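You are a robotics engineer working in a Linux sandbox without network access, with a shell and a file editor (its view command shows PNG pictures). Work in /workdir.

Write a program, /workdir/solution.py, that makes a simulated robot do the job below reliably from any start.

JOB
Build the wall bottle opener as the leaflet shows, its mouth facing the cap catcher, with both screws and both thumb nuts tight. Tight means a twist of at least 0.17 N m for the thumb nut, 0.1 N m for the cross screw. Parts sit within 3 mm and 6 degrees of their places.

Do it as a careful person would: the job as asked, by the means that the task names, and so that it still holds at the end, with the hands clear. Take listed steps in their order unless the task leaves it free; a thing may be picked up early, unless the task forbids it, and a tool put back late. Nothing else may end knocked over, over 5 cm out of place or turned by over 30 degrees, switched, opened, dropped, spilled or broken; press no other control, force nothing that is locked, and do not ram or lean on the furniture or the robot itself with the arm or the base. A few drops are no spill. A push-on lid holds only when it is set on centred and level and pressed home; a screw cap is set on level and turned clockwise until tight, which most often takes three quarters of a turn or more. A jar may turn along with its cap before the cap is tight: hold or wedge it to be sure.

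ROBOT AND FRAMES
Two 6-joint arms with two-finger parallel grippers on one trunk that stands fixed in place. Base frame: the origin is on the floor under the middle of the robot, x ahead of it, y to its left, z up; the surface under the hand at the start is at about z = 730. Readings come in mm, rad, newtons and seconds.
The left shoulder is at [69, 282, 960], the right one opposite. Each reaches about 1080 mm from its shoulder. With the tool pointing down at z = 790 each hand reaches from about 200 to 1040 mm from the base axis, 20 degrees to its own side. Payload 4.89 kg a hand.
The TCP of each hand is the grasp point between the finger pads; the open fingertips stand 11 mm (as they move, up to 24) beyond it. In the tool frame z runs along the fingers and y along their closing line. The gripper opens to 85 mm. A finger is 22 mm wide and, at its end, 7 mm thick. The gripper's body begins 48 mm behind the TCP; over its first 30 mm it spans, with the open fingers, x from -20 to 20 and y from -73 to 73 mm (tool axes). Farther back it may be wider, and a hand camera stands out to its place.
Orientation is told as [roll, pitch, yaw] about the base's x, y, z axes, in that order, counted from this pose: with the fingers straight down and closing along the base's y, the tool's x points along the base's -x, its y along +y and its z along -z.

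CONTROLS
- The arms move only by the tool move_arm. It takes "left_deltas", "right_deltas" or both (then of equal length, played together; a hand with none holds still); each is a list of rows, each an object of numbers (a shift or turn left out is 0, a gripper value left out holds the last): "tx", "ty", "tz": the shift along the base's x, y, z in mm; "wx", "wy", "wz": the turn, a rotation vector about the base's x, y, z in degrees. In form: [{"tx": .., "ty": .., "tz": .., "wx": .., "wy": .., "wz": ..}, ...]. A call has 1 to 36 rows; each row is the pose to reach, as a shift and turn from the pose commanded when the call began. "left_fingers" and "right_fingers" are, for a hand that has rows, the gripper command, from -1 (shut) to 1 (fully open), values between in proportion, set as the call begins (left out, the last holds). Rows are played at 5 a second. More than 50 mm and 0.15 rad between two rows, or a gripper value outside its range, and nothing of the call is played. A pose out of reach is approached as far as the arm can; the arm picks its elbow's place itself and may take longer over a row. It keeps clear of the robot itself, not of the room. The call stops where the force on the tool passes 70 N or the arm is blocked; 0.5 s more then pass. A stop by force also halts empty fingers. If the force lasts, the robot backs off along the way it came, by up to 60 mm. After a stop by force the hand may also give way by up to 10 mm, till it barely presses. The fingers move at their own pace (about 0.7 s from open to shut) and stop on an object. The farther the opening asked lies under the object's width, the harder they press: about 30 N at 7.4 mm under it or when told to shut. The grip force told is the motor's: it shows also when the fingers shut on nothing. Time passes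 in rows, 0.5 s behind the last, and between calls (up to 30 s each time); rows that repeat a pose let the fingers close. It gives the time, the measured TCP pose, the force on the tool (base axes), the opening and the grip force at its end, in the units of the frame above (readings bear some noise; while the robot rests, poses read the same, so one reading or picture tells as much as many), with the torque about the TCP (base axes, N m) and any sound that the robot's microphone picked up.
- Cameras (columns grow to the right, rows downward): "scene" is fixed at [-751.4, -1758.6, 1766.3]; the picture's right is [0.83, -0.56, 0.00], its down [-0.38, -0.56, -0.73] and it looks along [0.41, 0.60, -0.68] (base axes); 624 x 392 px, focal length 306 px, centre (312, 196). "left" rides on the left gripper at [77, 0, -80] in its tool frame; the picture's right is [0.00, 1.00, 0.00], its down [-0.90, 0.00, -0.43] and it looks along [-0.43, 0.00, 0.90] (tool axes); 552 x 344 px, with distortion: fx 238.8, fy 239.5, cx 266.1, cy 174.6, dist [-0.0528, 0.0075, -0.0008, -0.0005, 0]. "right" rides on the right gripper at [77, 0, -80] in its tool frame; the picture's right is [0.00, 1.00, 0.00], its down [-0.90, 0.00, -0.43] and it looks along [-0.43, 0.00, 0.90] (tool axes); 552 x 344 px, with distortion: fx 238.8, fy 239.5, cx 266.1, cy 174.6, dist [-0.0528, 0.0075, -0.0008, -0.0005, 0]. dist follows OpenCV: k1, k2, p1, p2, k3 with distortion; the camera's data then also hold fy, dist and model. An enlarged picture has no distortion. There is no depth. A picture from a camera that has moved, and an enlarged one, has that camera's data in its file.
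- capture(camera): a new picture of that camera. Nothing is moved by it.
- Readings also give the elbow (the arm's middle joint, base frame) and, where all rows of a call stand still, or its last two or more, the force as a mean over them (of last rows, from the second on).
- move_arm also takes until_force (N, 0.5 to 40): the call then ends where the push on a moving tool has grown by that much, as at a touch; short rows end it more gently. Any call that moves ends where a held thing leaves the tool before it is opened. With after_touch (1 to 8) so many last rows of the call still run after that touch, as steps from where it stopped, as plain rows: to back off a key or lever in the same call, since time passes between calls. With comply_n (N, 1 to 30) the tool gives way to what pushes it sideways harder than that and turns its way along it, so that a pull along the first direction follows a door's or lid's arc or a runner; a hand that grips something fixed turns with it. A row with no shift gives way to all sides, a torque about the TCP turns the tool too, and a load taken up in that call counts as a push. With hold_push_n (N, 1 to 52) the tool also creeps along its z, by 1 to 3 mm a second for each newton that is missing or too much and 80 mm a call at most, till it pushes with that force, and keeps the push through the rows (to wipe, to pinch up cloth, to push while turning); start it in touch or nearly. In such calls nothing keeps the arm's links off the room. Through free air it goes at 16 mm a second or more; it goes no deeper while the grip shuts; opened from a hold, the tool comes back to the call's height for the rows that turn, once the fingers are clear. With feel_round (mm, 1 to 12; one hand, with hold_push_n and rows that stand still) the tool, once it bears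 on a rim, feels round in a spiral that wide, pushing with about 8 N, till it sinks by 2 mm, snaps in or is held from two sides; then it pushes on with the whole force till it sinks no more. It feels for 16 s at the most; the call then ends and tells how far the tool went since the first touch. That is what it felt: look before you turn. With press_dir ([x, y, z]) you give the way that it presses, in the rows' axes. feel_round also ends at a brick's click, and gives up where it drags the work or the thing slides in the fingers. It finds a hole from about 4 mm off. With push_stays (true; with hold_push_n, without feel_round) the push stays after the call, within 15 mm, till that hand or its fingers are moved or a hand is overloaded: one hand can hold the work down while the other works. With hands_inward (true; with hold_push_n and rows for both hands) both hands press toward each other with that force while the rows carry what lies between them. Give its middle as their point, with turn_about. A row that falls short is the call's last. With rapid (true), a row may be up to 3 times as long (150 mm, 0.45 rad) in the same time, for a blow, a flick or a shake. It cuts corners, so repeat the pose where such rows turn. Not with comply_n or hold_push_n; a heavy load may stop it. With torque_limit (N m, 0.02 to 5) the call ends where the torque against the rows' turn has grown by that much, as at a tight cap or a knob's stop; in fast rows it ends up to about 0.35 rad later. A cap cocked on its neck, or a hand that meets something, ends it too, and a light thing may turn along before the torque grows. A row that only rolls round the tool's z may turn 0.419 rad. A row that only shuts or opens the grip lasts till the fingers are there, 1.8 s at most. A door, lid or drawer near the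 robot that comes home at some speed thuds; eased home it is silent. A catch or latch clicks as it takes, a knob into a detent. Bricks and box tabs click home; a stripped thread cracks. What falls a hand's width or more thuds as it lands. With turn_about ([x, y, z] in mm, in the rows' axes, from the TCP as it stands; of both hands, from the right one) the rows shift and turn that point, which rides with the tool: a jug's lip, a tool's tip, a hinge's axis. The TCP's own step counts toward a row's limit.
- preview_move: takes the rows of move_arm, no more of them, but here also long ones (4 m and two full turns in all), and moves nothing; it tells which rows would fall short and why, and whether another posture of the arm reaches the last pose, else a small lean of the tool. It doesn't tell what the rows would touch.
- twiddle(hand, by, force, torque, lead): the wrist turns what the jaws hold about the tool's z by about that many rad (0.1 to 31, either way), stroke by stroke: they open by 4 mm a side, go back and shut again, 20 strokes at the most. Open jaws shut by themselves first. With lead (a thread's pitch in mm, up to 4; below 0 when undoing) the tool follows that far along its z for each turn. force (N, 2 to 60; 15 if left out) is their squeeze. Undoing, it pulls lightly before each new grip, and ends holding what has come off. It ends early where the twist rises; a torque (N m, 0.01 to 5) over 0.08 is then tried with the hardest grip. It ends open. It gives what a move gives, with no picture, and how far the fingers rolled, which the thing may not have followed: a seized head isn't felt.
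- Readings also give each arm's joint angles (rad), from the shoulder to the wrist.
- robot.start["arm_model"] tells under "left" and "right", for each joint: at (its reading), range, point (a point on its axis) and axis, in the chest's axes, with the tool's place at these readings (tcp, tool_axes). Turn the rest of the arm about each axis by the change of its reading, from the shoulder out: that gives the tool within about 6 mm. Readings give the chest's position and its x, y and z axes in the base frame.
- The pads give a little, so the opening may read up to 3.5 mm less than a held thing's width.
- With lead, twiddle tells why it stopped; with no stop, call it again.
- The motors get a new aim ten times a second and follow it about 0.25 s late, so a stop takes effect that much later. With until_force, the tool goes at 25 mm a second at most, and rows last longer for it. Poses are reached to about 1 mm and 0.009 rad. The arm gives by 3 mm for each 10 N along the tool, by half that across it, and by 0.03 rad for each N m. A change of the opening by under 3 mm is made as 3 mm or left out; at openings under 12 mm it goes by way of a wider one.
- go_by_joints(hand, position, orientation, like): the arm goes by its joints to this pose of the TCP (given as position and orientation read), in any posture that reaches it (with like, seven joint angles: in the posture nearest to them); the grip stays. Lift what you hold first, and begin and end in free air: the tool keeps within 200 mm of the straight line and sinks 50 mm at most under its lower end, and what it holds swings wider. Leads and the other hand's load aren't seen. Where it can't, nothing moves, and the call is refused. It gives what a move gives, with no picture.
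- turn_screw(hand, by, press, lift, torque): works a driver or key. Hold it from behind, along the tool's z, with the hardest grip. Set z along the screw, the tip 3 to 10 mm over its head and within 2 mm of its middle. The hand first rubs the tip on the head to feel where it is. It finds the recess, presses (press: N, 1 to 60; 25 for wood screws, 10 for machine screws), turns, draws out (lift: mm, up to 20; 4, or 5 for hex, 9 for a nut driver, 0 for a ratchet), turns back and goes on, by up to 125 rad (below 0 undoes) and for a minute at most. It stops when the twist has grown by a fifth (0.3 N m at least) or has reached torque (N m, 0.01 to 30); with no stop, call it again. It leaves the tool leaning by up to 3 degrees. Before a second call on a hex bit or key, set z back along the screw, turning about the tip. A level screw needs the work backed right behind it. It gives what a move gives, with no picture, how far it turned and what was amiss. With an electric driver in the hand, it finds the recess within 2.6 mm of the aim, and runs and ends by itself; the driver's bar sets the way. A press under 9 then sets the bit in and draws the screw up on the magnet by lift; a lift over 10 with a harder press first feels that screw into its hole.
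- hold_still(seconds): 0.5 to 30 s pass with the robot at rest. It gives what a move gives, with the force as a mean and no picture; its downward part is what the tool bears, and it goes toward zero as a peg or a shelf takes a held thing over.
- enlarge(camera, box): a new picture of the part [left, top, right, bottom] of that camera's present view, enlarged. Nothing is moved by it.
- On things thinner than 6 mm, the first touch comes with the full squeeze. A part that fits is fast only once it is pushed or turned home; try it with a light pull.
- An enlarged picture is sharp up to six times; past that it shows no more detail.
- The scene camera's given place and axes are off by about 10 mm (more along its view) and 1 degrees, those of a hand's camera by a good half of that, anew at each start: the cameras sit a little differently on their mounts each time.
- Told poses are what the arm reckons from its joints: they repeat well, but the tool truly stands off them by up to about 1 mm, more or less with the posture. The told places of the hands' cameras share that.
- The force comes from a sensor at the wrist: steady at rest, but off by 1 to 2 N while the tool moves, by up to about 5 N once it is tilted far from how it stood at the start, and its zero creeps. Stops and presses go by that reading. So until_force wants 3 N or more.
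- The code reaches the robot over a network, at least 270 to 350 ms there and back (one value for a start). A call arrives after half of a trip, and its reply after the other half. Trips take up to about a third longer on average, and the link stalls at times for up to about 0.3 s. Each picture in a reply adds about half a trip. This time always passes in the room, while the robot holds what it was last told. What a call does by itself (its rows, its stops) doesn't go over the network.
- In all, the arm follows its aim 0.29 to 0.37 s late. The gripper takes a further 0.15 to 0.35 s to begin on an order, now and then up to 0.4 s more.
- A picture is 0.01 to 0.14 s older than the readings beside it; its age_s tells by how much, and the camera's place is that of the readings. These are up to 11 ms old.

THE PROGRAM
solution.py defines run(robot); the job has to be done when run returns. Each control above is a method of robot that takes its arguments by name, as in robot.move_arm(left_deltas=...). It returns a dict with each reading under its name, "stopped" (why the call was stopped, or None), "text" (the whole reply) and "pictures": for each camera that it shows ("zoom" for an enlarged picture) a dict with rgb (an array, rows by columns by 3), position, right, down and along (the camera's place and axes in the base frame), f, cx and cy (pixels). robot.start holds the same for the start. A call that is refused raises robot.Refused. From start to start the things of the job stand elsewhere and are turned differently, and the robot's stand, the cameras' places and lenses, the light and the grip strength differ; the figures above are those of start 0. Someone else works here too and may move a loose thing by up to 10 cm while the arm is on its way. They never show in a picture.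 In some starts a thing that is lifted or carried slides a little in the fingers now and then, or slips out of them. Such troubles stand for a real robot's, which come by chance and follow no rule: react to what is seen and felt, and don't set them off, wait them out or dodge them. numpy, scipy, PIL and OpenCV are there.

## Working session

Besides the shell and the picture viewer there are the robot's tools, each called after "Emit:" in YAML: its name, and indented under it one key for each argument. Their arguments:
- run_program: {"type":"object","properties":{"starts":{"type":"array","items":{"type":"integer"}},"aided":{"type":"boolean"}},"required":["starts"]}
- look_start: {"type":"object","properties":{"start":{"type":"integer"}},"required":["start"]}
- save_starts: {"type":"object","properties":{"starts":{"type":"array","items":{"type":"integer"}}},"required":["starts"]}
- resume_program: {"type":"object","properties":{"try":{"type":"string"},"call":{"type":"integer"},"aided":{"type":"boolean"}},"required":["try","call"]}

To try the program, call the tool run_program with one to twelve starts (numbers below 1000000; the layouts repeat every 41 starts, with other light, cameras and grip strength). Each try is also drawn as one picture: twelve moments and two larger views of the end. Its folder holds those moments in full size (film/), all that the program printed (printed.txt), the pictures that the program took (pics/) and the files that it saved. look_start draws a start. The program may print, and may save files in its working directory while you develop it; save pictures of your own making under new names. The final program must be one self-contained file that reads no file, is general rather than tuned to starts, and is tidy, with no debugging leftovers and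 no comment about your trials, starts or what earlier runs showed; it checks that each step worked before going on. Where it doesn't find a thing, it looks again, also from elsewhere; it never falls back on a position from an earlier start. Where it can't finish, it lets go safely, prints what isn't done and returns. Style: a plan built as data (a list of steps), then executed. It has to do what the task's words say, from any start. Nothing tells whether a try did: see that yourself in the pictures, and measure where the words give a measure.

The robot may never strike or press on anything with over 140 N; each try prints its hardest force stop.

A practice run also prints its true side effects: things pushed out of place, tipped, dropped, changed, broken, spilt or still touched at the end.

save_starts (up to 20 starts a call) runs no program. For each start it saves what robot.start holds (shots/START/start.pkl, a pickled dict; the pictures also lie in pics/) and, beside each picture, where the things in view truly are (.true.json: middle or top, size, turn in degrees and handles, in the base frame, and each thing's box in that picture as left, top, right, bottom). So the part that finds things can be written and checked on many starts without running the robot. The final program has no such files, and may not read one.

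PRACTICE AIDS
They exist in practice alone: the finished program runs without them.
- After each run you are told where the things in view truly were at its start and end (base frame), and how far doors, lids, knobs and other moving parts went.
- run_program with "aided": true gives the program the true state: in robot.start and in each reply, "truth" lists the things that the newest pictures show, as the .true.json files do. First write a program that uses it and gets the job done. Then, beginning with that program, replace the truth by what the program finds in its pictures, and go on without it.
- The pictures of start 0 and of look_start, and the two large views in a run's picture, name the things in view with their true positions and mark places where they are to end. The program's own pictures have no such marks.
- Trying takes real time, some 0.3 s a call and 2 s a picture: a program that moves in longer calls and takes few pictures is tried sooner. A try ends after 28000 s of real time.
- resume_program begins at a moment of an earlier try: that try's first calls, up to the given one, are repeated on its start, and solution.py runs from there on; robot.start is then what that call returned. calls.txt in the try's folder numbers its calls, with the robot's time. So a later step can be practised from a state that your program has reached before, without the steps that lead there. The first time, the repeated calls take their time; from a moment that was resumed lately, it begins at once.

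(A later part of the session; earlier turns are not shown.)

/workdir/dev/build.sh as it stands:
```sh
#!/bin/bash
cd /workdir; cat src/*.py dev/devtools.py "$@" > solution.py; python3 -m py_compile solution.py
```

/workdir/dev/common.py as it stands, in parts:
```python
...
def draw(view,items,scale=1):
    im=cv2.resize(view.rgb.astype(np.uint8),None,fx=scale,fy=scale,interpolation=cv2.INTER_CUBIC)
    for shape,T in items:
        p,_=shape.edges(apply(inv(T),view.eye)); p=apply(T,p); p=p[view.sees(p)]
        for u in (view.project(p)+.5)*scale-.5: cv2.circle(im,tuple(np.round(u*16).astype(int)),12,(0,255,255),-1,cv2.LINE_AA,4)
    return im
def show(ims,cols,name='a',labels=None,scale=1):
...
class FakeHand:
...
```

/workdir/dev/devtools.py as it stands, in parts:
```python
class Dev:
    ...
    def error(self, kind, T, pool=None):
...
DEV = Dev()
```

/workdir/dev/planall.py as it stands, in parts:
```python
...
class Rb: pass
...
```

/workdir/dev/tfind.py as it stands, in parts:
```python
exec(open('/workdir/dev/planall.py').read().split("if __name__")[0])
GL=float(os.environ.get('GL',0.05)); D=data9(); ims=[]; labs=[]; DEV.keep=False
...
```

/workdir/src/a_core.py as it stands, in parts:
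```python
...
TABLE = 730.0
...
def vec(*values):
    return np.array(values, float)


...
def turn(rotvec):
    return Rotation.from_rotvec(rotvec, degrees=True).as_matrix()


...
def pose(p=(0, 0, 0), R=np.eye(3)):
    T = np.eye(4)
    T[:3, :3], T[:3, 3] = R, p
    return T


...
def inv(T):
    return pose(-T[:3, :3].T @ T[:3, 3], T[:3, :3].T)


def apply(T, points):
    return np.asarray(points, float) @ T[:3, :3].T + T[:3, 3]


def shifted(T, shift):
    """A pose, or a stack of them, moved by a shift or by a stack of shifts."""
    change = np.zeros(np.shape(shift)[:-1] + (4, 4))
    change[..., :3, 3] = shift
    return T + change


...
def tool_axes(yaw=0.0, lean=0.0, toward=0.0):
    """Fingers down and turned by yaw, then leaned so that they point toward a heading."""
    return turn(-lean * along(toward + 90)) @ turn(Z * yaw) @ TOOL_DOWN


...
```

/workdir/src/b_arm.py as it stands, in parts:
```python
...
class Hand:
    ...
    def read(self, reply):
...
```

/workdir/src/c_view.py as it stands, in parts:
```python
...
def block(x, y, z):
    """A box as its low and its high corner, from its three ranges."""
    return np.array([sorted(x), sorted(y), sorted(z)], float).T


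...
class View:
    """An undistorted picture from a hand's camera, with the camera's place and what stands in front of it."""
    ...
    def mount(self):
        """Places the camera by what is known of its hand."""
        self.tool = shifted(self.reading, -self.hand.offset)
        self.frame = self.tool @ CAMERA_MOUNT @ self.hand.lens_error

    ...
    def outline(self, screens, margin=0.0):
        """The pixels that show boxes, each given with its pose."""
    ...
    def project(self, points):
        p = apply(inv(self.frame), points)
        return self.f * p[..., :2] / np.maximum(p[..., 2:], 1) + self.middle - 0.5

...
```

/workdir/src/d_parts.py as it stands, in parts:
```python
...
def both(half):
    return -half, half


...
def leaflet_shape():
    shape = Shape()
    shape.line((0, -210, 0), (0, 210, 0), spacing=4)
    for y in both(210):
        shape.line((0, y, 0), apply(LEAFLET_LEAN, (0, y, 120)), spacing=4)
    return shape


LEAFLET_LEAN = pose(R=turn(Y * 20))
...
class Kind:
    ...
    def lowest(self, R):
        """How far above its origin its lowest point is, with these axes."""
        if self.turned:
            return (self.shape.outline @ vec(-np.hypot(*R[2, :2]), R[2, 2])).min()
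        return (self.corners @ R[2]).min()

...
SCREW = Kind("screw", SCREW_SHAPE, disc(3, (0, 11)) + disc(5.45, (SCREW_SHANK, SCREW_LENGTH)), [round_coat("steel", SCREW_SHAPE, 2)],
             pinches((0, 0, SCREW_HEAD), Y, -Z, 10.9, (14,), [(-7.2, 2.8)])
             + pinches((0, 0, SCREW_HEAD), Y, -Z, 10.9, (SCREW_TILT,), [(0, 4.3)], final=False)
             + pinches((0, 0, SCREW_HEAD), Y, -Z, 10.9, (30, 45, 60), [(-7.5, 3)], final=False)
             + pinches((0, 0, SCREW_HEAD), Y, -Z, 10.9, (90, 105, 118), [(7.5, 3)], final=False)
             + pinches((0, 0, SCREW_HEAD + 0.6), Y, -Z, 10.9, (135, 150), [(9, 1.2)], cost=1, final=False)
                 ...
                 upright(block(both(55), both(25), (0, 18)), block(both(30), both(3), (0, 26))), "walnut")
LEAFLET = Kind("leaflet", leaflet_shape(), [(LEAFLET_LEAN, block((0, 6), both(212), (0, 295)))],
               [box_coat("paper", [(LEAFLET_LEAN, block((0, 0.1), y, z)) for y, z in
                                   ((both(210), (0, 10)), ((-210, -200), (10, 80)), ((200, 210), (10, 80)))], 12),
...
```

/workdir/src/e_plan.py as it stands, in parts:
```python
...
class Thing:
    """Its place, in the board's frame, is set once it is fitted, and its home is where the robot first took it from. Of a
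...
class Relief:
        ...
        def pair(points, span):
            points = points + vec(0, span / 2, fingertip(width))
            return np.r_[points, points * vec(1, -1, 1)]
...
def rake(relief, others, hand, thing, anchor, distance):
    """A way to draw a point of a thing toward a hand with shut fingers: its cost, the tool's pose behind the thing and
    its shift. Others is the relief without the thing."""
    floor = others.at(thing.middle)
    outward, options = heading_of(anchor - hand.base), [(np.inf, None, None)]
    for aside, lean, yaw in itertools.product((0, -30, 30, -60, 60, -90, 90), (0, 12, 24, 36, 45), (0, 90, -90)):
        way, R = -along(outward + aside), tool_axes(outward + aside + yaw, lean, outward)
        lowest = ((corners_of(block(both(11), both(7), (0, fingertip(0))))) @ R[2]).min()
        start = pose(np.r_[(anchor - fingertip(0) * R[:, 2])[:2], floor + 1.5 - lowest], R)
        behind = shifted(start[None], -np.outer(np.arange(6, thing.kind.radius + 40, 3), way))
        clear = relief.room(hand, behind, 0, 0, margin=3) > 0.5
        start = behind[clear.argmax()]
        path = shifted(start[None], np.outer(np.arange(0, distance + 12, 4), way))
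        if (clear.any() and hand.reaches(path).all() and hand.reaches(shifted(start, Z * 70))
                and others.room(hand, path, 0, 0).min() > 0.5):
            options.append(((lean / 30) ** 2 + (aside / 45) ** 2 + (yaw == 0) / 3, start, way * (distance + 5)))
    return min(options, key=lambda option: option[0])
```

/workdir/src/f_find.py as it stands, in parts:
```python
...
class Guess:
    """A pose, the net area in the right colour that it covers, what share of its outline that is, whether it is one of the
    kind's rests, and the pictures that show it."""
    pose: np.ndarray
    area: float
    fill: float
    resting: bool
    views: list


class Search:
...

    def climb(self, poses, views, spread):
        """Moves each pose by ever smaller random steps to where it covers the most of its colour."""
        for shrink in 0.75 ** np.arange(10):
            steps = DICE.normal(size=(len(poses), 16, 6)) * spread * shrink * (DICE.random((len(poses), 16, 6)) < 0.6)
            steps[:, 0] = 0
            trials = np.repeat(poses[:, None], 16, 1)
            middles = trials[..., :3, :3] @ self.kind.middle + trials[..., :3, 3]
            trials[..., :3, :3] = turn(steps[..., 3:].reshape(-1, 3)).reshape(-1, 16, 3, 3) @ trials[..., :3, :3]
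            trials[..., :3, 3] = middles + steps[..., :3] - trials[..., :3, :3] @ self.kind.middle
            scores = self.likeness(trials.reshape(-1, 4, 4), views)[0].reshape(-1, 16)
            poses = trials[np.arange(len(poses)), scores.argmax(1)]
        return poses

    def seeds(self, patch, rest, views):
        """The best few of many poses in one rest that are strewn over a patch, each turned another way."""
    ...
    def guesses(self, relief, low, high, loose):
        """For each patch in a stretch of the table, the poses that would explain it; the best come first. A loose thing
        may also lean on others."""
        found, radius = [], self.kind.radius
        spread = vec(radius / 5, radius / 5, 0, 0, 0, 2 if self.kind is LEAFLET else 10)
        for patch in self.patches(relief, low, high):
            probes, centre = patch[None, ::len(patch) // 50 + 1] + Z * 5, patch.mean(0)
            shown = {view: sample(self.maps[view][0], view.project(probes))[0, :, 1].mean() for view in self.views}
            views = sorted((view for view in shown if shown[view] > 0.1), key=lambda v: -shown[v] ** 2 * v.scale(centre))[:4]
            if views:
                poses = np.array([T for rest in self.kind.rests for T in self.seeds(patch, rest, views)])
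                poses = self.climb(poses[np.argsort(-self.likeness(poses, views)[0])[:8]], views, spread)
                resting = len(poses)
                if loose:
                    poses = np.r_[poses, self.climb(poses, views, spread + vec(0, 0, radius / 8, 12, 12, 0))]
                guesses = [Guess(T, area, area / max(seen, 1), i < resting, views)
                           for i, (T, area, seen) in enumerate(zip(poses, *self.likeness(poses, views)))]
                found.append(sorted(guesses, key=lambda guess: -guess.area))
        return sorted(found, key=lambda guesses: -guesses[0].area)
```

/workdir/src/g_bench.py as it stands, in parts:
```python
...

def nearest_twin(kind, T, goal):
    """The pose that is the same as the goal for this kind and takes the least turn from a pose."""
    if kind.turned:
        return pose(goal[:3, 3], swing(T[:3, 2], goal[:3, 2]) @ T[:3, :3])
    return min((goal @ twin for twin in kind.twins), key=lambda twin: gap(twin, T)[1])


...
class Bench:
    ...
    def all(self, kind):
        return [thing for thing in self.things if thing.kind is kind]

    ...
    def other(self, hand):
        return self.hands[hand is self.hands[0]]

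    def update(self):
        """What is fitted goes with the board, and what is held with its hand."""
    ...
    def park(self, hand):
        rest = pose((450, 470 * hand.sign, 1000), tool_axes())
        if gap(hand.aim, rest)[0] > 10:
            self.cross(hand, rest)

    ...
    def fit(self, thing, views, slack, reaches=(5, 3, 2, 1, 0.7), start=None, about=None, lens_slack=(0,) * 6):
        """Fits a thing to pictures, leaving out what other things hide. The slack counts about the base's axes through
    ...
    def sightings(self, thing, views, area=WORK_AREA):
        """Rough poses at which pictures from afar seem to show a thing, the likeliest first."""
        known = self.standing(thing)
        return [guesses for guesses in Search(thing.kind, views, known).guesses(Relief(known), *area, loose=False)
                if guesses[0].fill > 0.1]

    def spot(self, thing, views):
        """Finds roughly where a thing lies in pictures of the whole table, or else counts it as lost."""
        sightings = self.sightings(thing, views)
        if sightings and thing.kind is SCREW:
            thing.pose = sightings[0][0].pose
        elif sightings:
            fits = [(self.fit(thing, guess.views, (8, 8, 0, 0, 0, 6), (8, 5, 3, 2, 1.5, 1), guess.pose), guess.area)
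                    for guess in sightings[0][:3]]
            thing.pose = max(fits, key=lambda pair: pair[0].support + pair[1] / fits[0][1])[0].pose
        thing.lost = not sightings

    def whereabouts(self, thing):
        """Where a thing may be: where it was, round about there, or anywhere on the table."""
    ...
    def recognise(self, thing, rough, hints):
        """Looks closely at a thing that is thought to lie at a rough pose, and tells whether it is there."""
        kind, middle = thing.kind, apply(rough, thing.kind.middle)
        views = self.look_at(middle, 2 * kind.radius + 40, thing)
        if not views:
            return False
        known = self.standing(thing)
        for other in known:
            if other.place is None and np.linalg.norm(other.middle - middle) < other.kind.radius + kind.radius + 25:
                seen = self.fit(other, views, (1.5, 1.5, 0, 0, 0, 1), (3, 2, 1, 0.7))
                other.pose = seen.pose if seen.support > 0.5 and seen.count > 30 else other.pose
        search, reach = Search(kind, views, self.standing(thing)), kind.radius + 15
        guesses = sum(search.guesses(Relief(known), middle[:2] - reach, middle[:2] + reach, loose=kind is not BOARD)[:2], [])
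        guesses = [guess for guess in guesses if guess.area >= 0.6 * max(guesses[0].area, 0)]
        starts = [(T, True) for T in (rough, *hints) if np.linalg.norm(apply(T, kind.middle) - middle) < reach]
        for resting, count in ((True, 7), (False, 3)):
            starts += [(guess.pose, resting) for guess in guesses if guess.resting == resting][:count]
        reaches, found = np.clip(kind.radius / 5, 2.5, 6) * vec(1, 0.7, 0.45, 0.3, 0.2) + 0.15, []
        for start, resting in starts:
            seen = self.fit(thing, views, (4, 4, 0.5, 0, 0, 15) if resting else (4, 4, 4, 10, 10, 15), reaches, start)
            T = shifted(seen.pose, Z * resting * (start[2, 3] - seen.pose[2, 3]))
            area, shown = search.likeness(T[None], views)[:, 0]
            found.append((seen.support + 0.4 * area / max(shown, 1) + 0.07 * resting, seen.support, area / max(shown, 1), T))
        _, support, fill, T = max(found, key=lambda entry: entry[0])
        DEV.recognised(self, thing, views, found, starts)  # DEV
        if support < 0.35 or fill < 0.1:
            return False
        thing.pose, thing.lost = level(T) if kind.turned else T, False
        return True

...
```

```bash
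cd /workdir && cat >> dev/common.py <<'EOF'
class Run:
    """A try's saved data."""
    def __init__(s,run):
        s.dir=sorted(glob.glob('/workdir/runs/'+run))[-1]; s.rows=[]
        with open(s.dir+'/data.pkl','rb') as f:
            while True:
                try: s.rows.append(pickle.load(f))
                except Exception: break
        s.files=sorted(glob.glob(s.dir+'/pics/*_zoom.png'),key=lambda p:int(os.path.basename(p).split('_')[0]))
        s.meta={r['n']:r for r in s.rows if r['what']=='view'}
    def view(s,n):
        d=s.meta[n]; p=dict(d['pic']); p['rgb']=cv2.imread(s.files[n-1])[...,::-1]
        colour=next((r['colour'] for r in s.meta.values() if r['side']==d['side'] and r['colour'] is not None),None)
        h=FakeHand(d['pose'],d['opening'],d['lens'],colour,d['side']); h.offset=d['offset']
        return View(p,h)
    def get(s,what,n): return [r for r in s.rows if r['what']==what and r['n']==n]
    def things(s,n):
        r=[r for r in s.rows if r['what']=='state' and r['n']<=n][-1]
        return [Thing(KINDS[k],T,place,lost=lost) for k,T,place,lost in r['things']],r
KINDS={k.name:k for k in list(globals().values()) if isinstance(k,Kind)}
EOF
cat > dev/ov.py <<'EOF'
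"""ov.py RUN cols scale n n ... : pictures with the chosen fits drawn; a number with r is drawn raw"""
exec(open('/workdir/dev/common.py').read())
cols,scale=int(sys.argv[2]),float(sys.argv[3]); ims=[];labels=[];runs={}
for a in sys.argv[4:]:
    name,a=a.split(':') if ':' in a else (sys.argv[1],a)
    r=runs.setdefault(name,None) or Run(name); runs[name]=r
    n=int(a.rstrip('r')); v=r.view(n)
    fits=[] if a.endswith('r') else r.get('best',n) or r.get('best',n+1)[:1]
    ims.append(draw(v,[(KINDS[f['kind']].shape,f['pose']) for f in fits])); labels.append(f'{name} v{n} {v.hand.side}')
show(ims,cols,'a',labels,scale)
EOF
cat > dev/recog.py <<'EOF'
"""recog.py RUN n : re-runs recognise on saved pictures"""
__name__='x'
exec(open('/workdir/dev/planall.py').read())
def replay(r,n):
    things,st=r.things(n); rb=Rb(); rb.start=pickle.load(open('shots/0/start.pkl','rb')); b=Bench(rb); b.things=things
    views=[r.view(n-1),r.view(n)]; b.look_at=lambda *a:views
    DEV.latest=r.meta[n]['truth'] or []
    out={}
    def rec(bench,thing,views,found,starts): out.update(found=found,starts=starts)
    DEV.recognised=rec
    th=things[st['index']]; ok=b.recognise(th,st['rough'],())
    return th,ok,views,out
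if sys.argv[0].endswith('recog.py'):
    r=Run(sys.argv[1]); th,ok,views,out=replay(r,int(sys.argv[2]))
    for f,s in zip(out['found'],out['starts']): print(np.round(f[:3],2),s[1],DEV.error(th.kind,s[0]),'->',DEV.error(th.kind,f[3]))
    show([draw(v,[(th.kind.shape,th.pose)]) for v in views],2)
EOF
python3 dev/recog.py 018_start0 22
```

```text
[0.65 0.37 0.53] True err [-3. -8.  0.] yaw 2 tilt 180/0 -> err [-2.3 -9.8  0. ] yaw 0 tilt 180/0
[0.9  0.56 0.68] True err [0.7 0.8 0. ] yaw 2 tilt 180/0 -> err [-1.4  2.1  0. ] yaw 1 tilt 180/0
[0.9  0.56 0.66] True err [0.7 0.4 0. ] yaw 180 tilt 180/0 -> err [-1.4  2.1  0. ] yaw -179 tilt 180/0
[0.51 0.22 0.53] True err [-1.6  1.3  0. ] yaw -131 tilt 180/0 -> err [-1.9  0.7  0. ] yaw -135 tilt 180/0
[0.8  0.45 0.7 ] True err [-0.4  1.2  9.8] yaw -1 tilt 127/0 -> err [1.9 3.9 9.8] yaw 1 tilt 127/0
[0.78 0.44 0.68] True err [-0.1  2.   9.8] yaw 1 tilt 127/0 -> err [-2.   3.6  9.8] yaw 5 tilt 127/0
[0.88 0.54 0.67] True err [-3.2  3.7  9.8] yaw -177 tilt 127/0 -> err [-3.5  1.1  9.8] yaw -175 tilt 127/0
[1.38 1.   0.95] False err [  1.2   4.8 -11.7] yaw -178 tilt 175/0 -> err [  0.    1.  -27.1] yaw -180 tilt 179/0
[1.38 1.   0.95] False err [ 0.8  1.5 -7.7] yaw 2 tilt 177/0 -> err [  0.    1.  -27.1] yaw 1 tilt 180/0
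[0.94 0.62 0.8 ] False err [-3.   3.7 -2.4] yaw -170 tilt 144/0 -> err [-0.4  2.3 -1.5] yaw -179 tilt 142/0
```

View /workdir/pics/a.png

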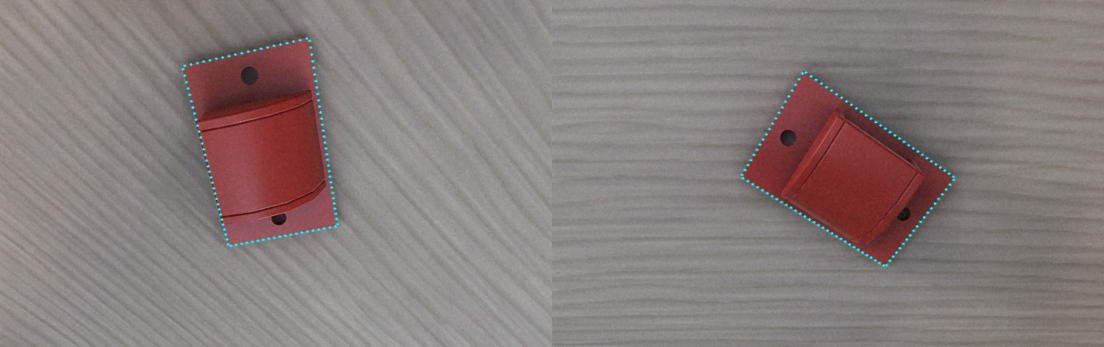

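View /workdir/runs/018_start0/pics/000_scene.png

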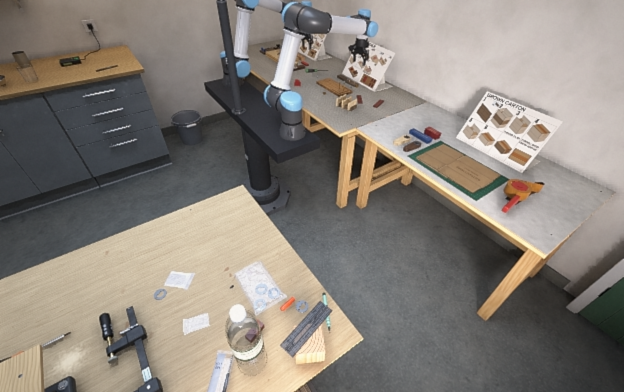

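```bash
cd /workdir && cat > /tmp/d5.py <<'EOF'
exec(open('/workdir/dev/common.py').read())
r=Run('018_start34'); ims=[]
lens={d['side']:d for d in r.meta.values()}
for n in range(1,13):
    v=r.view(n); v.hand.lens_error=lens[v.hand.side]['lens']; v.mount()
    im=v.rgb.astype(np.uint8).copy()
    for p in ((1118,-109,734),(729,276,734)):
        cv2.circle(im,tuple(v.project(vec(*p)).astype(int).tolist()),14,(0,255,255),1)
    ims.append(im)
show([ims[i] for i in (1,2,3,4,8,9)],3,scale=0.85)
EOF
python3 /tmp/d5.py
```

```text
(no output)
```

View /workdir/pics/a.png

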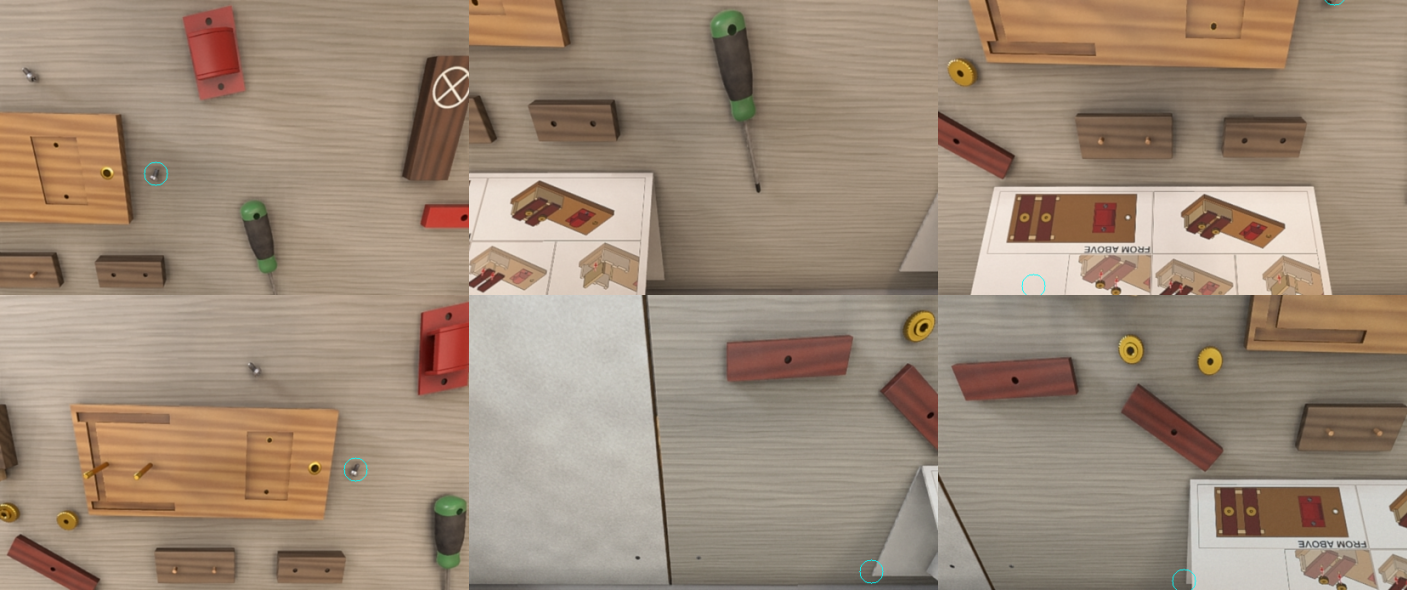

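```bash
cd /workdir && python3 - <<'EOF'
p='src/d_parts.py'; s=open(p).read()
s=s.replace('''[(LEAFLET_LEAN, block((0, 6), both(212), (0, 295)))],''','''
               [(LEAFLET_LEAN, block((0, 6), both(212), (0, 295))), (pose(X * 196) @ inv(LEAFLET_LEAN), block((-6, 0), both(212), (0, 280)))],''').replace('leaflet_shape(), \n','leaflet_shape(),\n')
open(p,'w').write(s)

p='src/f_find.py'; s=open(p).read()
s=s.replace('''    """A pose, the net area in the right colour that it covers, what share of its outline that is, whether it is one of the
    kind's rests, and the pictures that show it."""
    pose: np.ndarray
    area: float
    fill: float
    resting: bool
''','''    """A pose, the net area in the right colour that it covers, what share of its outline that is, which of the kind's rests
    it is, if any, and the pictures that show it."""
    pose: np.ndarray
    area: float
    fill: float
    rest: int
''')
s=s.replace('''    def climb(self''','''    def cover(self, T, views):
        """The same for one pose, but pixel by pixel, and as that area and its share of the outline."""
        total = np.zeros(2)
        for view in views:
            inside = view.outline([(T @ frame, box) for frame, box in self.kind.bulk])
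            total += np.max([layer[inside] for layer in self.maps[view]], axis=0).sum(0) / view.scale(view.target) ** 2
        return total[0] / len(views), total[0] / max(total[1], 1)

    def climb(self''')
old=s[s.index("                poses = np.array([T for rest in self.kind.rests for T"):]
new='''                rests, poses = zip(*[(i, T) for i, rest in enumerate(self.kind.rests) for T in self.seeds(patch, rest, views)])
                guesses = [Guess(T, *self.cover(T, views), rest, views) for rest, T in zip(rests, self.climb(np.array(poses), views, spread))]
                if loose:
                    poses = np.array([guess.pose for guess in sorted(guesses, key=lambda guess: -guess.area)[:6]])
                    poses = self.climb(poses, views, spread + vec(0, 0, radius / 8, 12, 12, 0))
                    guesses += [Guess(T, *self.cover(T, views), None, views) for T in poses]
                found.append(sorted(guesses, key=lambda guess: -guess.area))
        return sorted(found, key=lambda guesses: -guesses[0].area)
'''
s=s.replace(old,new)
s=s.replace("/ view.scale(view.target) ** 2","/ view.scale(foot) ** 2").replace('''        total = np.zeros(2)
''','''        total, foot = np.zeros(2), np.r_[apply(T, self.kind.middle)[:2], TABLE]
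''')
open(p,'w').write(s)

p='src/g_bench.py'; s=open(p).read()
old=s[s.index("        if sightings and thing.kind is SCREW"):s.index("        thing.lost = not sightings")]
new='''        if sightings:
            guesses = [guess for guess in sightings[0] if guess.area >= 0.75 * sightings[0][0].area]
            guesses = [guess for guess in guesses if guess.rest == min(other.rest for other in guesses)]
            fits = [self.fit(thing, guess.views, (8, 8, 0, 0, 0, 6), (8, 5, 3, 2, 1.5, 1), guess.pose) for guess in guesses]
            best, guess = max(zip(fits, guesses), key=lambda pair: pair[0].support + pair[1].area / guesses[0].area)
            thing.pose = guess.pose if thing.kind is SCREW else best.pose
'''
s=s.replace(old,new)
old=s[s.index("        guesses = [guess for guess in guesses if guess.area >= 0.6"):s.index("        DEV.recognised")]
new='''        most = max([guess.area for guess in guesses] + [1])
        guesses = [guess for guess in guesses if guess.area > 0.6 * most]
        starts = [(T, True) for T in (rough, *hints) if np.linalg.norm(apply(T, kind.middle) - middle) < reach]
        for resting, count in ((True, 9), (False, 3)):
            starts += [(guess.pose, resting) for guess in guesses if (guess.rest is not None) == resting][:count]
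        reaches, found = np.clip(kind.radius / 5, 2.5, 6) * vec(1, 0.7, 0.45, 0.3, 0.2) + 0.15, []
        for start, resting in starts:
            seen = self.fit(thing, views, (4, 4, 0.5, 0, 0, 15) if resting else (4, 4, 4, 10, 10, 15), reaches, start)
            T = shifted(seen.pose, Z * resting * (start[2, 3] - seen.pose[2, 3]))
            area, fill = search.cover(T, views)
            sunk = T[2, 3] + kind.lowest(T[:3, :3]) < TABLE - 2.5
            found.append((seen.support + 0.5 * min(area / most, 1.2) + 0.07 * resting - sunk, seen.support, fill, T))
        _, support, fill, T = max(found, key=lambda entry: entry[0])
'''
s=s.replace(old,new)
s=s.replace("rest = pose((450, 470 * hand.sign, 1000), tool_axes())","rest = pose((400, 600 * hand.sign, 1000), tool_axes())")
open(p,'w').write(s)
p='src/e_plan.py'; s=open(p).read()
s=s.replace('''        if (clear.any() and hand.reaches(path).all() and''','''        if (clear.any() and anchor[0] + way[0] * distance > 480 and hand.reaches(path).all() and''')
open(p,'w').write(s)
EOF
for a in "018_start0 22" "018_start34 22" "018_start5 22" "018_start5 26"; do echo $a; python3 dev/recog.py $a; done; grep -v "^\S* \S*   survey" runs/018_start5/log.txt | cut -c1-200 | sed -n 4,24p
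```

```text
018_start0 22
[0.65 0.37 0.26] True err [-3. -8.  0.] yaw 2 tilt 180/0 -> err [-2.3 -9.8  0. ] yaw 0 tilt 180/0
[1.32 0.74 0.77] True err [-1.  2.  0.] yaw -180 tilt 0/0 -> err [-0.1  0.9  0. ] yaw -179 tilt 0/0
[1.46 0.87 0.78] True err [-1.6  1.6  0. ] yaw 0 tilt 0/0 -> err [-0.  1.  0.] yaw 1 tilt 0/0
[0.98 0.56 0.42] True err [-1.1  2.   0. ] yaw -179 tilt 180/0 -> err [-1.4  2.1  0. ] yaw -179 tilt 180/0
[0.96 0.55 0.58] True err [-4.8  4.6  9.8] yaw -169 tilt 127/0 -> err [-3.4  1.2  9.8] yaw -175 tilt 127/0
[0.98 0.56 0.42] True err [1.  0.2 0. ] yaw 0 tilt 180/0 -> err [-1.4  2.1  0. ] yaw 1 tilt 180/0
[0.65 0.26 0.75] True err [-2.6 -4.   8.1] yaw -9 tilt 98/0 -> err [-1.4 -3.6  8.1] yaw -12 tilt 98/0
[0.65 0.27 0.46] True err [-0.8  0.6  0. ] yaw 33 tilt 0/0 -> err [-0.9 -0.4  0. ] yaw 33 tilt 0/0
[0.76 0.37 0.76] True err [-5.5  2.6  8.1] yaw -171 tilt 98/0 -> err [-4.1  2.5  8.1] yaw -174 tilt 98/0
[0.7  0.32 0.69] True err [5.2 1.7 8.1] yaw 19 tilt 98/0 -> err [4.1 1.6 8.1] yaw 20 tilt 98/0
[1.39 0.87 0.77] False err [-1.6  1.9 -0.1] yaw 0 tilt 2/0 -> err [0.  1.  0.8] yaw 1 tilt 0/0
[1.24 0.73 0.76] False err [-1.4  1.8  0.8] yaw -180 tilt 0/0 -> err [-0.2  0.8  0.7] yaw -179 tilt 0/0
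[0.52 1.   0.8 ] False err [  0.3   1.6 -14.1] yaw 178 tilt 170/0 -> err [  0.    1.  -27.1] yaw -179 tilt 179/0
018_start34 22
[0.75 0.37 0.32] True err [-6.1 -0.3  0. ] yaw 3 tilt 180/0 -> err [-3.3  1.7  0. ] yaw -0 tilt 180/0
[1.47 0.89 0.65] True err [ 2.2 -0.3  0. ] yaw -2 tilt 0/0 -> err [0.1 0.5 0. ] yaw -0 tilt 0/0
[1.27 0.69 0.66] True err [ 1.1 -1.9  0. ] yaw -174 tilt 0/0 -> err [0.1 0.5 0. ] yaw 180 tilt 0/0
[1.27 0.69 0.66] True err [ 1.7 -2.2  0. ] yaw 174 tilt 0/0 -> err [0.1 0.5 0. ] yaw 180 tilt 0/0
[0.8  0.36 0.54] True err [-3.4  2.4  9.8] yaw -7 tilt 127/0 -> err [-6.   2.6  9.8] yaw -5 tilt 127/0
[0.76 0.33 0.55] True err [-3.9  5.3  9.8] yaw 89 tilt 127/0 -> err [-4.8  4.4  9.8] yaw 86 tilt 127/0
[0.8  0.35 0.51] True err [-1.1  3.1  9.8] yaw 8 tilt 127/0 -> err [-3.   3.3  9.8] yaw 5 tilt 127/0
[0.75 0.38 0.32] True err [-1.6  0.5  0. ] yaw -0 tilt 180/0 -> err [-3.3  1.7  0. ] yaw -0 tilt 180/0
[0.6  0.23 0.55] True err [ 1.1 -6.   8.1] yaw 179 tilt 98/0 -> err [ 1.6 -6.4  8.1] yaw -177 tilt 98/0
[0.52 0.14 0.54] True err [ 4.9 -3.7  8.1] yaw -152 tilt 98/0 -> err [ 5.4 -5.7  8.1] yaw -151 tilt 98/0
[1.23 0.72 0.64] False err [ 0.2 -3.5 -2.5] yaw -179 tilt 10/0 -> err [-0.   0.2  1.1] yaw 180 tilt 1/0
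[1.21 0.71 0.64] False err [ 2.6 -1.2 -2.1] yaw -179 tilt 8/0 -> err [-0.2  1.   1.1] yaw 180 tilt 2/0
[1.39 0.89 0.63] False err [ 2.1 -0.4  0. ] yaw 2 tilt 5/0 -> err [-0.   0.6  1.2] yaw -0 tilt 1/0
018_start5 22
[0.74 0.35 0.4 ] True err [-1.2 -5.7  0. ] yaw -2 tilt 180/0 -> err [-0.5 -3.8  0. ] yaw -0 tilt 180/0
[1.46 0.88 0.79] True err [-1.7 -1.3  0. ] yaw -1 tilt 0/0 -> err [ 0.8 -0.7  0. ] yaw -0 tilt 0/0
[1.32 0.74 0.78] True err [-2.6 -0.7  0. ] yaw -179 tilt 0/0 -> err [ 0.8 -0.7  0. ] yaw 180 tilt 0/0
[0.74 0.36 0.4 ] True err [ 1.  -3.3  0. ] yaw -3 tilt 180/0 -> err [-0.5 -3.8  0. ] yaw -0 tilt 180/0
[0.7  0.32 0.69] True err [ 0.8 -2.5  8.1] yaw -3 tilt 98/0 -> err [ 0.3 -1.   8.1] yaw 0 tilt 98/0
[0.69 0.31 0.52] True err [-0.5 -7.1  9.8] yaw 174 tilt 127/0 -> err [ 1.6 -9.   9.8] yaw 173 tilt 127/0
[0.77 0.4  0.49] True err [ 2.  -5.8  9.8] yaw -3 tilt 127/0 -> err [  2.5 -10.2   9.8] yaw -7 tilt 127/0
[0.63 0.24 0.73] True err [-0.8 -8.8  8.1] yaw -151 tilt 98/0 -> err [-1.4 -7.5  8.1] yaw -154 tilt 98/0
[0.61 0.23 0.49] True err [ 0.3 -5.3  0. ] yaw -142 tilt 0/0 -> err [ 1.2 -4.8  0. ] yaw -142 tilt 0/0
[0.59 0.21 0.39] True err [ 0.7 -0.6  0. ] yaw 11 tilt 180/0 -> err [ 2.2 -0.3  0. ] yaw 7 tilt 180/0
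[1.38 0.87 0.79] False err [ 0.7 -3.4 -3.4] yaw -1 tilt 6/0 -> err [ 0.7 -0.6  0.1] yaw -0 tilt 1/0
[0.06 0.53 0.84] False err [-1.7 -4.6 -1.4] yaw 176 tilt 19/0 -> err [-1.1 -2.6 -1.5] yaw 180 tilt 10/0
[0.38 0.87 0.83] False err [ -0.1  -5.1 -12.8] yaw 176 tilt 153/0 -> err [  0.9  -0.7 -27.8] yaw 180 tilt 180/0
018_start5 26
[0.52 0.96 0.74] True err [ -2.   -2.7 -27.2] yaw -177 tilt 180/0 -> err [ -0.1  -0.4 -27.2] yaw 180 tilt 180/0
[1.51 0.94 0.72] True err [ 0.1 -0.6  0. ] yaw -1 tilt 0/0 -> err [-0.1 -0.4  0. ] yaw -0 tilt 0/0
[1.34 0.79 0.7 ] True err [-1.7  0.5  0. ] yaw 179 tilt 0/0 -> err [-0.2 -0.5  0. ] yaw 180 tilt 0/0
[1.35 0.79 0.7 ] True err [-1.2  0.9  0. ] yaw 180 tilt 0/0 -> err [-0.2 -0.5  0. ] yaw 180 tilt 0/0
[0.64 0.25 0.64] True err [-5.1 -2.9  8.1] yaw 177 tilt 98/0 -> err [-4.  -3.1  8.1] yaw 177 tilt 98/0
[0.64 0.27 0.43] True err [ 0.5 -6.6  9.8] yaw 175 tilt 127/0 -> err [ 2.6 -9.3  9.8] yaw 176 tilt 127/0
[0.66 0.28 0.62] True err [-0.4 -0.2  8.1] yaw 6 tilt 98/0 -> err [-1.3 -2.3  8.1] yaw 7 tilt 98/0
[0.69 0.31 0.46] True err [ 4.4 -1.7  9.8] yaw 4 tilt 127/0 -> err [ 4.4 -1.7  9.8] yaw 5 tilt 127/0
[0.69 0.3  0.46] True err [ 5.  -2.9  9.8] yaw 6 tilt 127/0 -> err [ 4.3 -1.9  9.8] yaw 5 tilt 127/0
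[0.62 0.24 0.66] True err [-0.  -7.4  8.1] yaw -147 tilt 98/0 -> err [-2.1 -7.3  8.1] yaw -149 tilt 98/0
[1.46 0.96 0.7 ] False err [-0.2 -0.5  0. ] yaw 0 tilt 5/0 -> err [-0.3 -0.2  0.9] yaw -0 tilt 1/0
[0.17 0.67 0.75] False err [-5.9 -1.2  2.6] yaw 179 tilt 18/0 -> err [-2.6 -1.7 -2. ] yaw 180 tilt 12/0
[1.28 0.8  0.69] False err [-2.7  0.5  0.3] yaw -180 tilt 8/0 -> err [-0.5 -0.3  0.6] yaw 180 tilt 1/0
[78s v20] STEP seat the opener in its pocket cpu 21
[106s v22] recognised opener left support 0.72 fill 0.94 at [801. 291. 717.] err [  1.7  -0.5 -28.8] yaw 180 tilt 177/0 scores [0.68 0.66 0.69 0.49 1.09 0.94 0.95]
[106s v22] leg opener NONE
[106s v22] shove opener left 0.0 [856.87 280.73 755.8 ] [-44.33   7.75  -0.  ]
[138s v24] recognised opener left support 0.91 fill 0.91 at [766. 297. 719.] err [  0.8   0.  -27.2] yaw 180 tilt 180/0 scores [1.24 0.72 0.7  1.28 1.27 0.66]
[138s v24] leg opener NONE
[138s v24] shove opener left 0.0 [821.95 287.25 755.8 ] [-44.33   7.72  -0.  ]
[170s v26] recognised opener left support 0.96 fill 0.91 at [729. 306. 719.] err [ -0.1  -0.4 -27.2] yaw 180 tilt 180/0 scores [1.39 0.72 0.73 0.48 0.6  1.33 0.92 0.62]
[170s v26] leg opener NONE
[170s v26] shove opener left 0.0 [785.06 295.96 755.8 ] [-44.36   7.59  -0.  ]
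[200s v28] recognised opener left support 0.76 fill 0.89 at [698. 313. 719.] err [  0.6  -0.7 -27.2] yaw 180 tilt 180/0 scores [1.19 0.71 0.53 0.55 1.12 0.74 0.91]
[200s v28] leg opener BLOCKED by thumb nut
[212s v30] recognised thumb nut left support 0.76 fill 0.6 at [678. 275. 738.] err [ 0.5 -0.6  0.5] yaw 62 tilt 0/0 scores [0.1  0.81 0.74 0.87 0.66 1.07 0.76 0.6  0.8  0.75 0.82]
[212s v30] leg thumb nut left grip 3 last lean 15
[215s v31]   last look thumb nut support 0.78 221 moved [ 0.45 -0.1   0.03] err [ 1.  -0.7  0.5] yaw 62 tilt 0/0
[221s v31] SETBACK Setback('the fingers met something above the thumb nut') take:1471 < fetch:1583 < move_aside:1607 < fetch:1578 < pick:1866 < seat_part:1906
[221s v31] STEP seat the opener in its pocket cpu 39
[233s v33] recognised opener left support 0.94 fill 0.89 at [698. 313. 719.] err [ -0.1  -0.6 -27.2] yaw 180 tilt 180/0 scores [1.37 0.79 0.75 1.23 0.91 0.67]
[233s v33] leg opener NONE
[233s v33] shove opener left 0.0 [745.2  305.51 755.8 ] [-44.38   7.42  -0.  ]
[262s v35] recognised opener left support 0.82 fill 0.92 at [665. 313. 719.] err [ -0.    0.  -27.3] yaw -180 tilt 179/0 scores [0.86 0.7  0.62 0.53 1.13 1.19 1.19]
```

```bash
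cd /workdir && python3 - <<'EOF'
p='src/g_bench.py'; s=open(p).read()
old=s[s.index("        reaches, found = np.clip(kind.radius / 5"):s.index("        DEV.recognised")]
new='''        reaches = np.clip(kind.radius / 5, 2.5, 6) * vec(1, 0.7, 0.45, 0.3, 0.2) + 0.15

        def judge(start, resting):
            seen = self.fit(thing, views, (4, 4, 0.5, 0, 0, 15) if resting else (4, 4, 4, 10, 10, 15), reaches, start)
            T = shifted(seen.pose, Z * resting * (start[2, 3] - seen.pose[2, 3]))
            area, fill = search.cover(T, views)
            sunk = T[2, 3] + kind.lowest(T[:3, :3]) < TABLE - 2.5
            return seen.support + 0.5 * min(area / most, 1.2) + 0.07 * resting - sunk, seen.support, fill, T, resting

        found = [judge(*start) for start in starts]
        *_, T, resting = max(found, key=lambda entry: entry[0])
        found.append(judge(spun(kind, T, 180), resting))
        _, support, fill, T, _ = max(found, key=lambda entry: entry[0])
'''
s=s.replace(old,new)
s=s.replace('''def nearest_twin(''','''def spun(kind, T, angle):
    """A pose turned about the vertical through the thing's middle."""
    middle = apply(T, kind.middle)
    return pose(middle, turn(Z * angle)) @ pose(-middle) @ T


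def nearest_twin(''')
open(p,'w').write(s)
EOF
python3 dev/recog.py 018_start5 30; dev/build.sh
```

```text
[-0.23  0.2  -0.43] True err [32.5  6.7  0.5] yaw 74 tilt 0/0 -> err [31.3  5.1  0.5] yaw 74 tilt 0/0
[0.98 0.41 0.6 ] True err [-1.1 -1.3  3. ] yaw 24 tilt 41/0 -> err [-1.5 -0.4  3. ] yaw 26 tilt 41/0
[0.97 0.41 0.57] True err [ 1.9 -1.6  3. ] yaw -1 tilt 41/0 -> err [ 0.4 -2.7  3. ] yaw -18 tilt 41/0
[1.06 0.47 0.63] True err [ 2.2 -1.2  3. ] yaw -74 tilt 41/0 -> err [ 0.8 -0.1  3. ] yaw -67 tilt 41/0
[0.93 0.38 0.64] True err [ 2.3 -0.7  5.3] yaw 74 tilt 90/0 -> err [ 2.6 -0.5  5.3] yaw 71 tilt 90/0
[1.34 0.77 0.56] True err [ 0.2 -3.   0.5] yaw 62 tilt 0/0 -> err [ 0.5 -0.6  0.5] yaw 62 tilt 0/0
[0.95 0.39 0.56] True err [ 2.3 -0.8  0.5] yaw 58 tilt 180/0 -> err [ 0.6 -0.6  0.5] yaw 58 tilt 180/0
[0.86 0.34 0.7 ] True err [ 1.3 -2.8  5.3] yaw -31 tilt 90/0 -> err [ 1.1 -3.3  5.3] yaw -27 tilt 90/0
[0.77 0.26 0.57] True err [1.  0.1 5.3] yaw 44 tilt 90/0 -> err [ 0.9 -0.3  5.3] yaw 50 tilt 90/0
[-0.    0.48  0.63] False err [ 1.5 -1.6  1.3] yaw 4 tilt 46/0 -> err [ 0.4 -2.2  1.7] yaw 2 tilt 56/0
[0.95 0.46 0.57] False err [-1.  -1.3  3. ] yaw 25 tilt 37/0 -> err [-1.5 -0.5  4.4] yaw 28 tilt 27/0
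[0.98 0.46 0.65] False err [ 1.5 -1.2  3.1] yaw -79 tilt 37/0 -> err [0.8 0.  1.5] yaw -79 tilt 42/0
```

Emit:
run_program:
  starts: [5,0,34]
  aided: true

```text
start 5: the program ran to its end; ended at 507 s after 180 calls; force stops 0; side effects: none; picture: runs/019_start5/film.png
truly, at the start (base frame, mm): oak backboard middle [617.0, 71.0, 771.0], turned 79.0 degrees; notched catcher side middle [639.0, -150.0, 766.0], turned -78.0 degrees; notched catcher side middle [649.0, -197.0, 766.0], turned -78.0 degrees; catcher bottom middle [660.0, -244.0, 762.0], turned -78.0 degrees; front slat middle [852.0, -140.0, 736.0], turned -93.0 degrees; front slat middle [807.0, -289.0, 736.0], turned 84.0 degrees; cast opener middle [799.0, 291.0, 746.0], turned -141.0 degrees; thumb nut middle [870.0, -88.0, 737.0], turned 165.0 degrees; thumb nut middle [709.0, 283.0, 737.0], turned -92.0 degrees; cross screw middle [829.0, 175.0, 734.0], turned 76.0 degrees; cross screw middle [846.0, 106.0, 734.0], turned -13.0 degrees; cross screwdriver middle [774.0, 388.0, 745.0], turned -5.0 degrees; panel rack middle [649.0, -197.0, 743.0], turned -78.0 degrees; opener blank middle [668.0, 558.0, 741.0], turned 0.0 degrees; backing square middle [613.0, 640.0, 736.0], turned -90.0 degrees; heel block middle [698.0, 640.0, 743.0], turned -90.0 degrees
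truly, at the end (base frame, mm): oak backboard middle [619.0, 69.0, 771.0], turned 79.0 degrees; notched catcher side middle [639.0, -150.0, 766.0], turned -78.0 degrees; notched catcher side middle [649.0, -197.0, 766.0], turned -78.0 degrees; catcher bottom middle [660.0, -244.0, 762.0], turned -78.0 degrees; front slat middle [852.0, -140.0, 736.0], turned -93.0 degrees; front slat middle [807.0, -289.0, 736.0], turned 84.0 degrees; cast opener middle [604.0, -4.0, 763.0], turned 79.0 degrees; thumb nut middle [870.0, -88.0, 737.0], turned 165.0 degrees; thumb nut middle [709.0, 283.0, 737.0], turned -92.0 degrees; cross screw middle [829.0, 175.0, 734.0], turned 76.0 degrees; cross screw middle [501.0, 300.0, 734.0], turned 41.0 degrees; backing square middle [613.0, 640.0, 736.0], turned -90.0 degrees; maple bottle opener middle [573.0, -765.0, 741.0], turned -90.0 degrees; opener blank middle [668.0, 558.0, 741.0], turned 0.0 degrees; heel block middle [698.0, 640.0, 743.0], turned -90.0 degrees; walnut bottle opener middle [573.0, -845.0, 741.0], turned -90.0 degrees
Could not set the first screw in its hole: the right hand fell short by 71 mm (None).
Could not set the first screw in its hole: the right hand fell short by 68 mm (None).
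Could not set the first screw in its hole: the right hand fell short by 70 mm (None).
Could not set the first screw in its hole: the right hand fell short by 71 mm (None).
Could not set the first screw in its hole: the right hand fell short by 70 mm (None).
Could not set the first screw in its hole: the right hand fell short by 67 mm (None).
Could not set the first screw in its hole: the right hand fell short by 72 mm (None).
Could not set the first screw in its hole: the right hand fell short by 73 mm (None).
Not done: set the first screw in its hole; set the second screw in its hole; drive the first screw tight; drive the second screw tight; stand the first side panel in its groove; stand the second side panel in its groove; stand the bottom panel in its groove; lay the first slat over its stud; lay the second slat over its stud; run the first thumb nut tight; run the second thumb nut tight.

start 0: the program ran to its end; ended at 396 s after 167 calls; force stops 0; side effects: none; picture: runs/019_start0/film.png
truly, at the start (base frame, mm): oak backboard middle [744.0, 70.0, 771.0], turned -90.0 degrees; notched catcher side middle [615.0, -180.0, 766.0], turned -75.0 degrees; notched catcher side middle [627.0, -227.0, 766.0], turned -75.0 degrees; catcher bottom middle [640.0, -273.0, 762.0], turned -75.0 degrees; front slat middle [779.0, -195.0, 736.0], turned -35.0 degrees; front slat middle [849.0, -324.0, 736.0], turned -69.0 degrees; cast opener middle [544.0, 289.0, 746.0], turned 145.0 degrees; thumb nut middle [907.0, -14.0, 737.0], turned 29.0 degrees; thumb nut middle [616.0, 22.0, 737.0], turned 97.0 degrees; cross screw middle [864.0, 9.0, 734.0], turned 88.0 degrees; cross screw middle [758.0, 319.0, 734.0], turned 104.0 degrees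; panel rack middle [627.0, -227.0, 743.0], turned -75.0 degrees; cross screwdriver middle [827.0, 419.0, 745.0], turned -20.0 degrees; opener blank middle [718.0, 558.0, 741.0], turned 0.0 degrees; screw block middle [913.0, 180.0, 741.0], turned -90.0 degrees; backing square middle [663.0, 640.0, 736.0], turned -90.0 degrees
truly, at the end (base frame, mm): oak backboard middle [743.0, 71.0, 771.0], turned -90.0 degrees; notched catcher side middle [615.0, -180.0, 766.0], turned -75.0 degrees; notched catcher side middle [627.0, -227.0, 766.0], turned -75.0 degrees; catcher bottom middle [640.0, -273.0, 762.0], turned -75.0 degrees; front slat middle [779.0, -195.0, 736.0], turned -35.0 degrees; front slat middle [849.0, -324.0, 736.0], turned -69.0 degrees; cast opener middle [743.0, 146.0, 763.0], turned -90.0 degrees; thumb nut middle [907.0, -14.0, 737.0], turned 29.0 degrees; thumb nut middle [616.0, 22.0, 737.0], turned 97.0 degrees; cross screw middle [865.0, 9.0, 734.0], turned 48.0 degrees; cross screw middle [712.0, 146.0, 754.0], turned -157.0 degrees; backing square middle [663.0, 640.0, 736.0], turned -90.0 degrees; maple bottle opener middle [623.0, -765.0, 741.0], turned -90.0 degrees; opener blank middle [718.0, 558.0, 741.0], turned 0.0 degrees; walnut bottle opener middle [623.0, -845.0, 741.0], turned -90.0 degrees; heel block middle [748.0, 640.0, 743.0], turned -90.0 degrees
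Could not set the second screw in its hole: the left hand fell short by 13 mm (None).
Could not set the second screw in its hole: the left hand fell short by 26 mm (None).
Could not set the second screw in its hole: the left hand fell short by 6 mm (None).
Could not set the second screw in its hole: the left hand fell short by 7 mm (None).
Could not set the second screw in its hole: the left hand fell short by 12 mm (None).
Could not set the second screw in its hole: the left hand fell short by 25 mm (None).
Could not set the second screw in its hole: the left hand fell short by 7 mm (None).
Could not set the second screw in its hole: the left hand fell short by 12 mm (None).
Not done: set the second screw in its hole; drive the first screw tight; drive the second screw tight; stand the first side panel in its groove; stand the second side panel in its groove; stand the bottom panel in its groove; lay the first slat over its stud; lay the second slat over its stud; run the first thumb nut tight; run the second thumb nut tight.

start 34: the program ran to its end; ended at 2505 s after 814 calls; force stops 0; side effects: none; picture: runs/019_start34/film.png
truly, at the start (base frame, mm): oak backboard middle [721.0, 90.0, 771.0], turned -91.0 degrees; notched catcher side middle [687.0, -162.0, 766.0], turned -94.0 degrees; notched catcher side middle [684.0, -210.0, 766.0], turned -94.0 degrees; catcher bottom middle [680.0, -257.0, 762.0], turned -94.0 degrees; front slat middle [867.0, -131.0, 736.0], turned -36.0 degrees; front slat middle [812.0, -297.0, 736.0], turned -177.0 degrees; cast opener middle [600.0, 354.0, 746.0], turned -79.0 degrees; thumb nut middle [785.0, -174.0, 737.0], turned 50.0 degrees; thumb nut middle [794.0, -95.0, 737.0], turned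 20.0 degrees; cross screw middle [729.0, 276.0, 734.0], turned 155.0 degrees; cross screw middle [618.0, 147.0, 734.0], turned -135.0 degrees; panel rack middle [684.0, -210.0, 743.0], turned -94.0 degrees; screw block middle [863.0, 230.0, 741.0], turned -90.0 degrees; cross screwdriver middle [860.0, 422.0, 745.0], turned 15.0 degrees; nut board middle [863.0, 70.0, 743.0], turned -90.0 degrees; opener blank middle [668.0, 608.0, 741.0], turned 0.0 degrees
truly, at the end (base frame, mm): oak backboard middle [718.0, 93.0, 771.0], turned -92.0 degrees; notched catcher side middle [767.0, -1.0, 772.0], turned -2.0 degrees; notched catcher side middle [663.0, 2.0, 772.0], turned -2.0 degrees; catcher bottom middle [714.0, -37.0, 768.0], turned -92.0 degrees; front slat middle [714.0, -25.0, 800.0], turned -92.0 degrees; front slat middle [716.0, 27.0, 800.0], turned -91.0 degrees; cast opener middle [721.0, 167.0, 763.0], turned -92.0 degrees; thumb nut middle [716.0, 27.0, 813.0], turned -86.0 degrees; thumb nut middle [715.0, -25.0, 813.0], turned -130.0 degrees; cross screw middle [751.0, 167.0, 748.0], turned 153.0 degrees; cross screw middle [689.0, 169.0, 748.0], turned -13.0 degrees; maple bottle opener middle [573.0, -715.0, 741.0], turned -90.0 degrees; backing square middle [613.0, 690.0, 736.0], turned -90.0 degrees; walnut bottle opener middle [573.0, -795.0, 741.0], turned -90.0 degrees; opener blank middle [668.0, 608.0, 741.0], turned 0.0 degrees; heel block middle [698.0, 690.0, 743.0], turned -90.0 degrees
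Could not seat the opener in its pocket: the opener is not where it was seen.
Could not drive the first screw tight: the screw would not go tight.
Could not drive the first screw tight: the screwdriver slipped out of the fingers.
Could not drive the second screw tight: the screw would not go tight.
Could not drive the second screw tight: the screw would not go tight.
Could not put the screwdriver back: the screwdriver has twisted in the fingers.
Could not put the screwdriver back: the screwdriver slipped out of the fingers.
Could not lay the first slat over its stud: the slat slipped out of the fingers.
The bottle opener is built.
```

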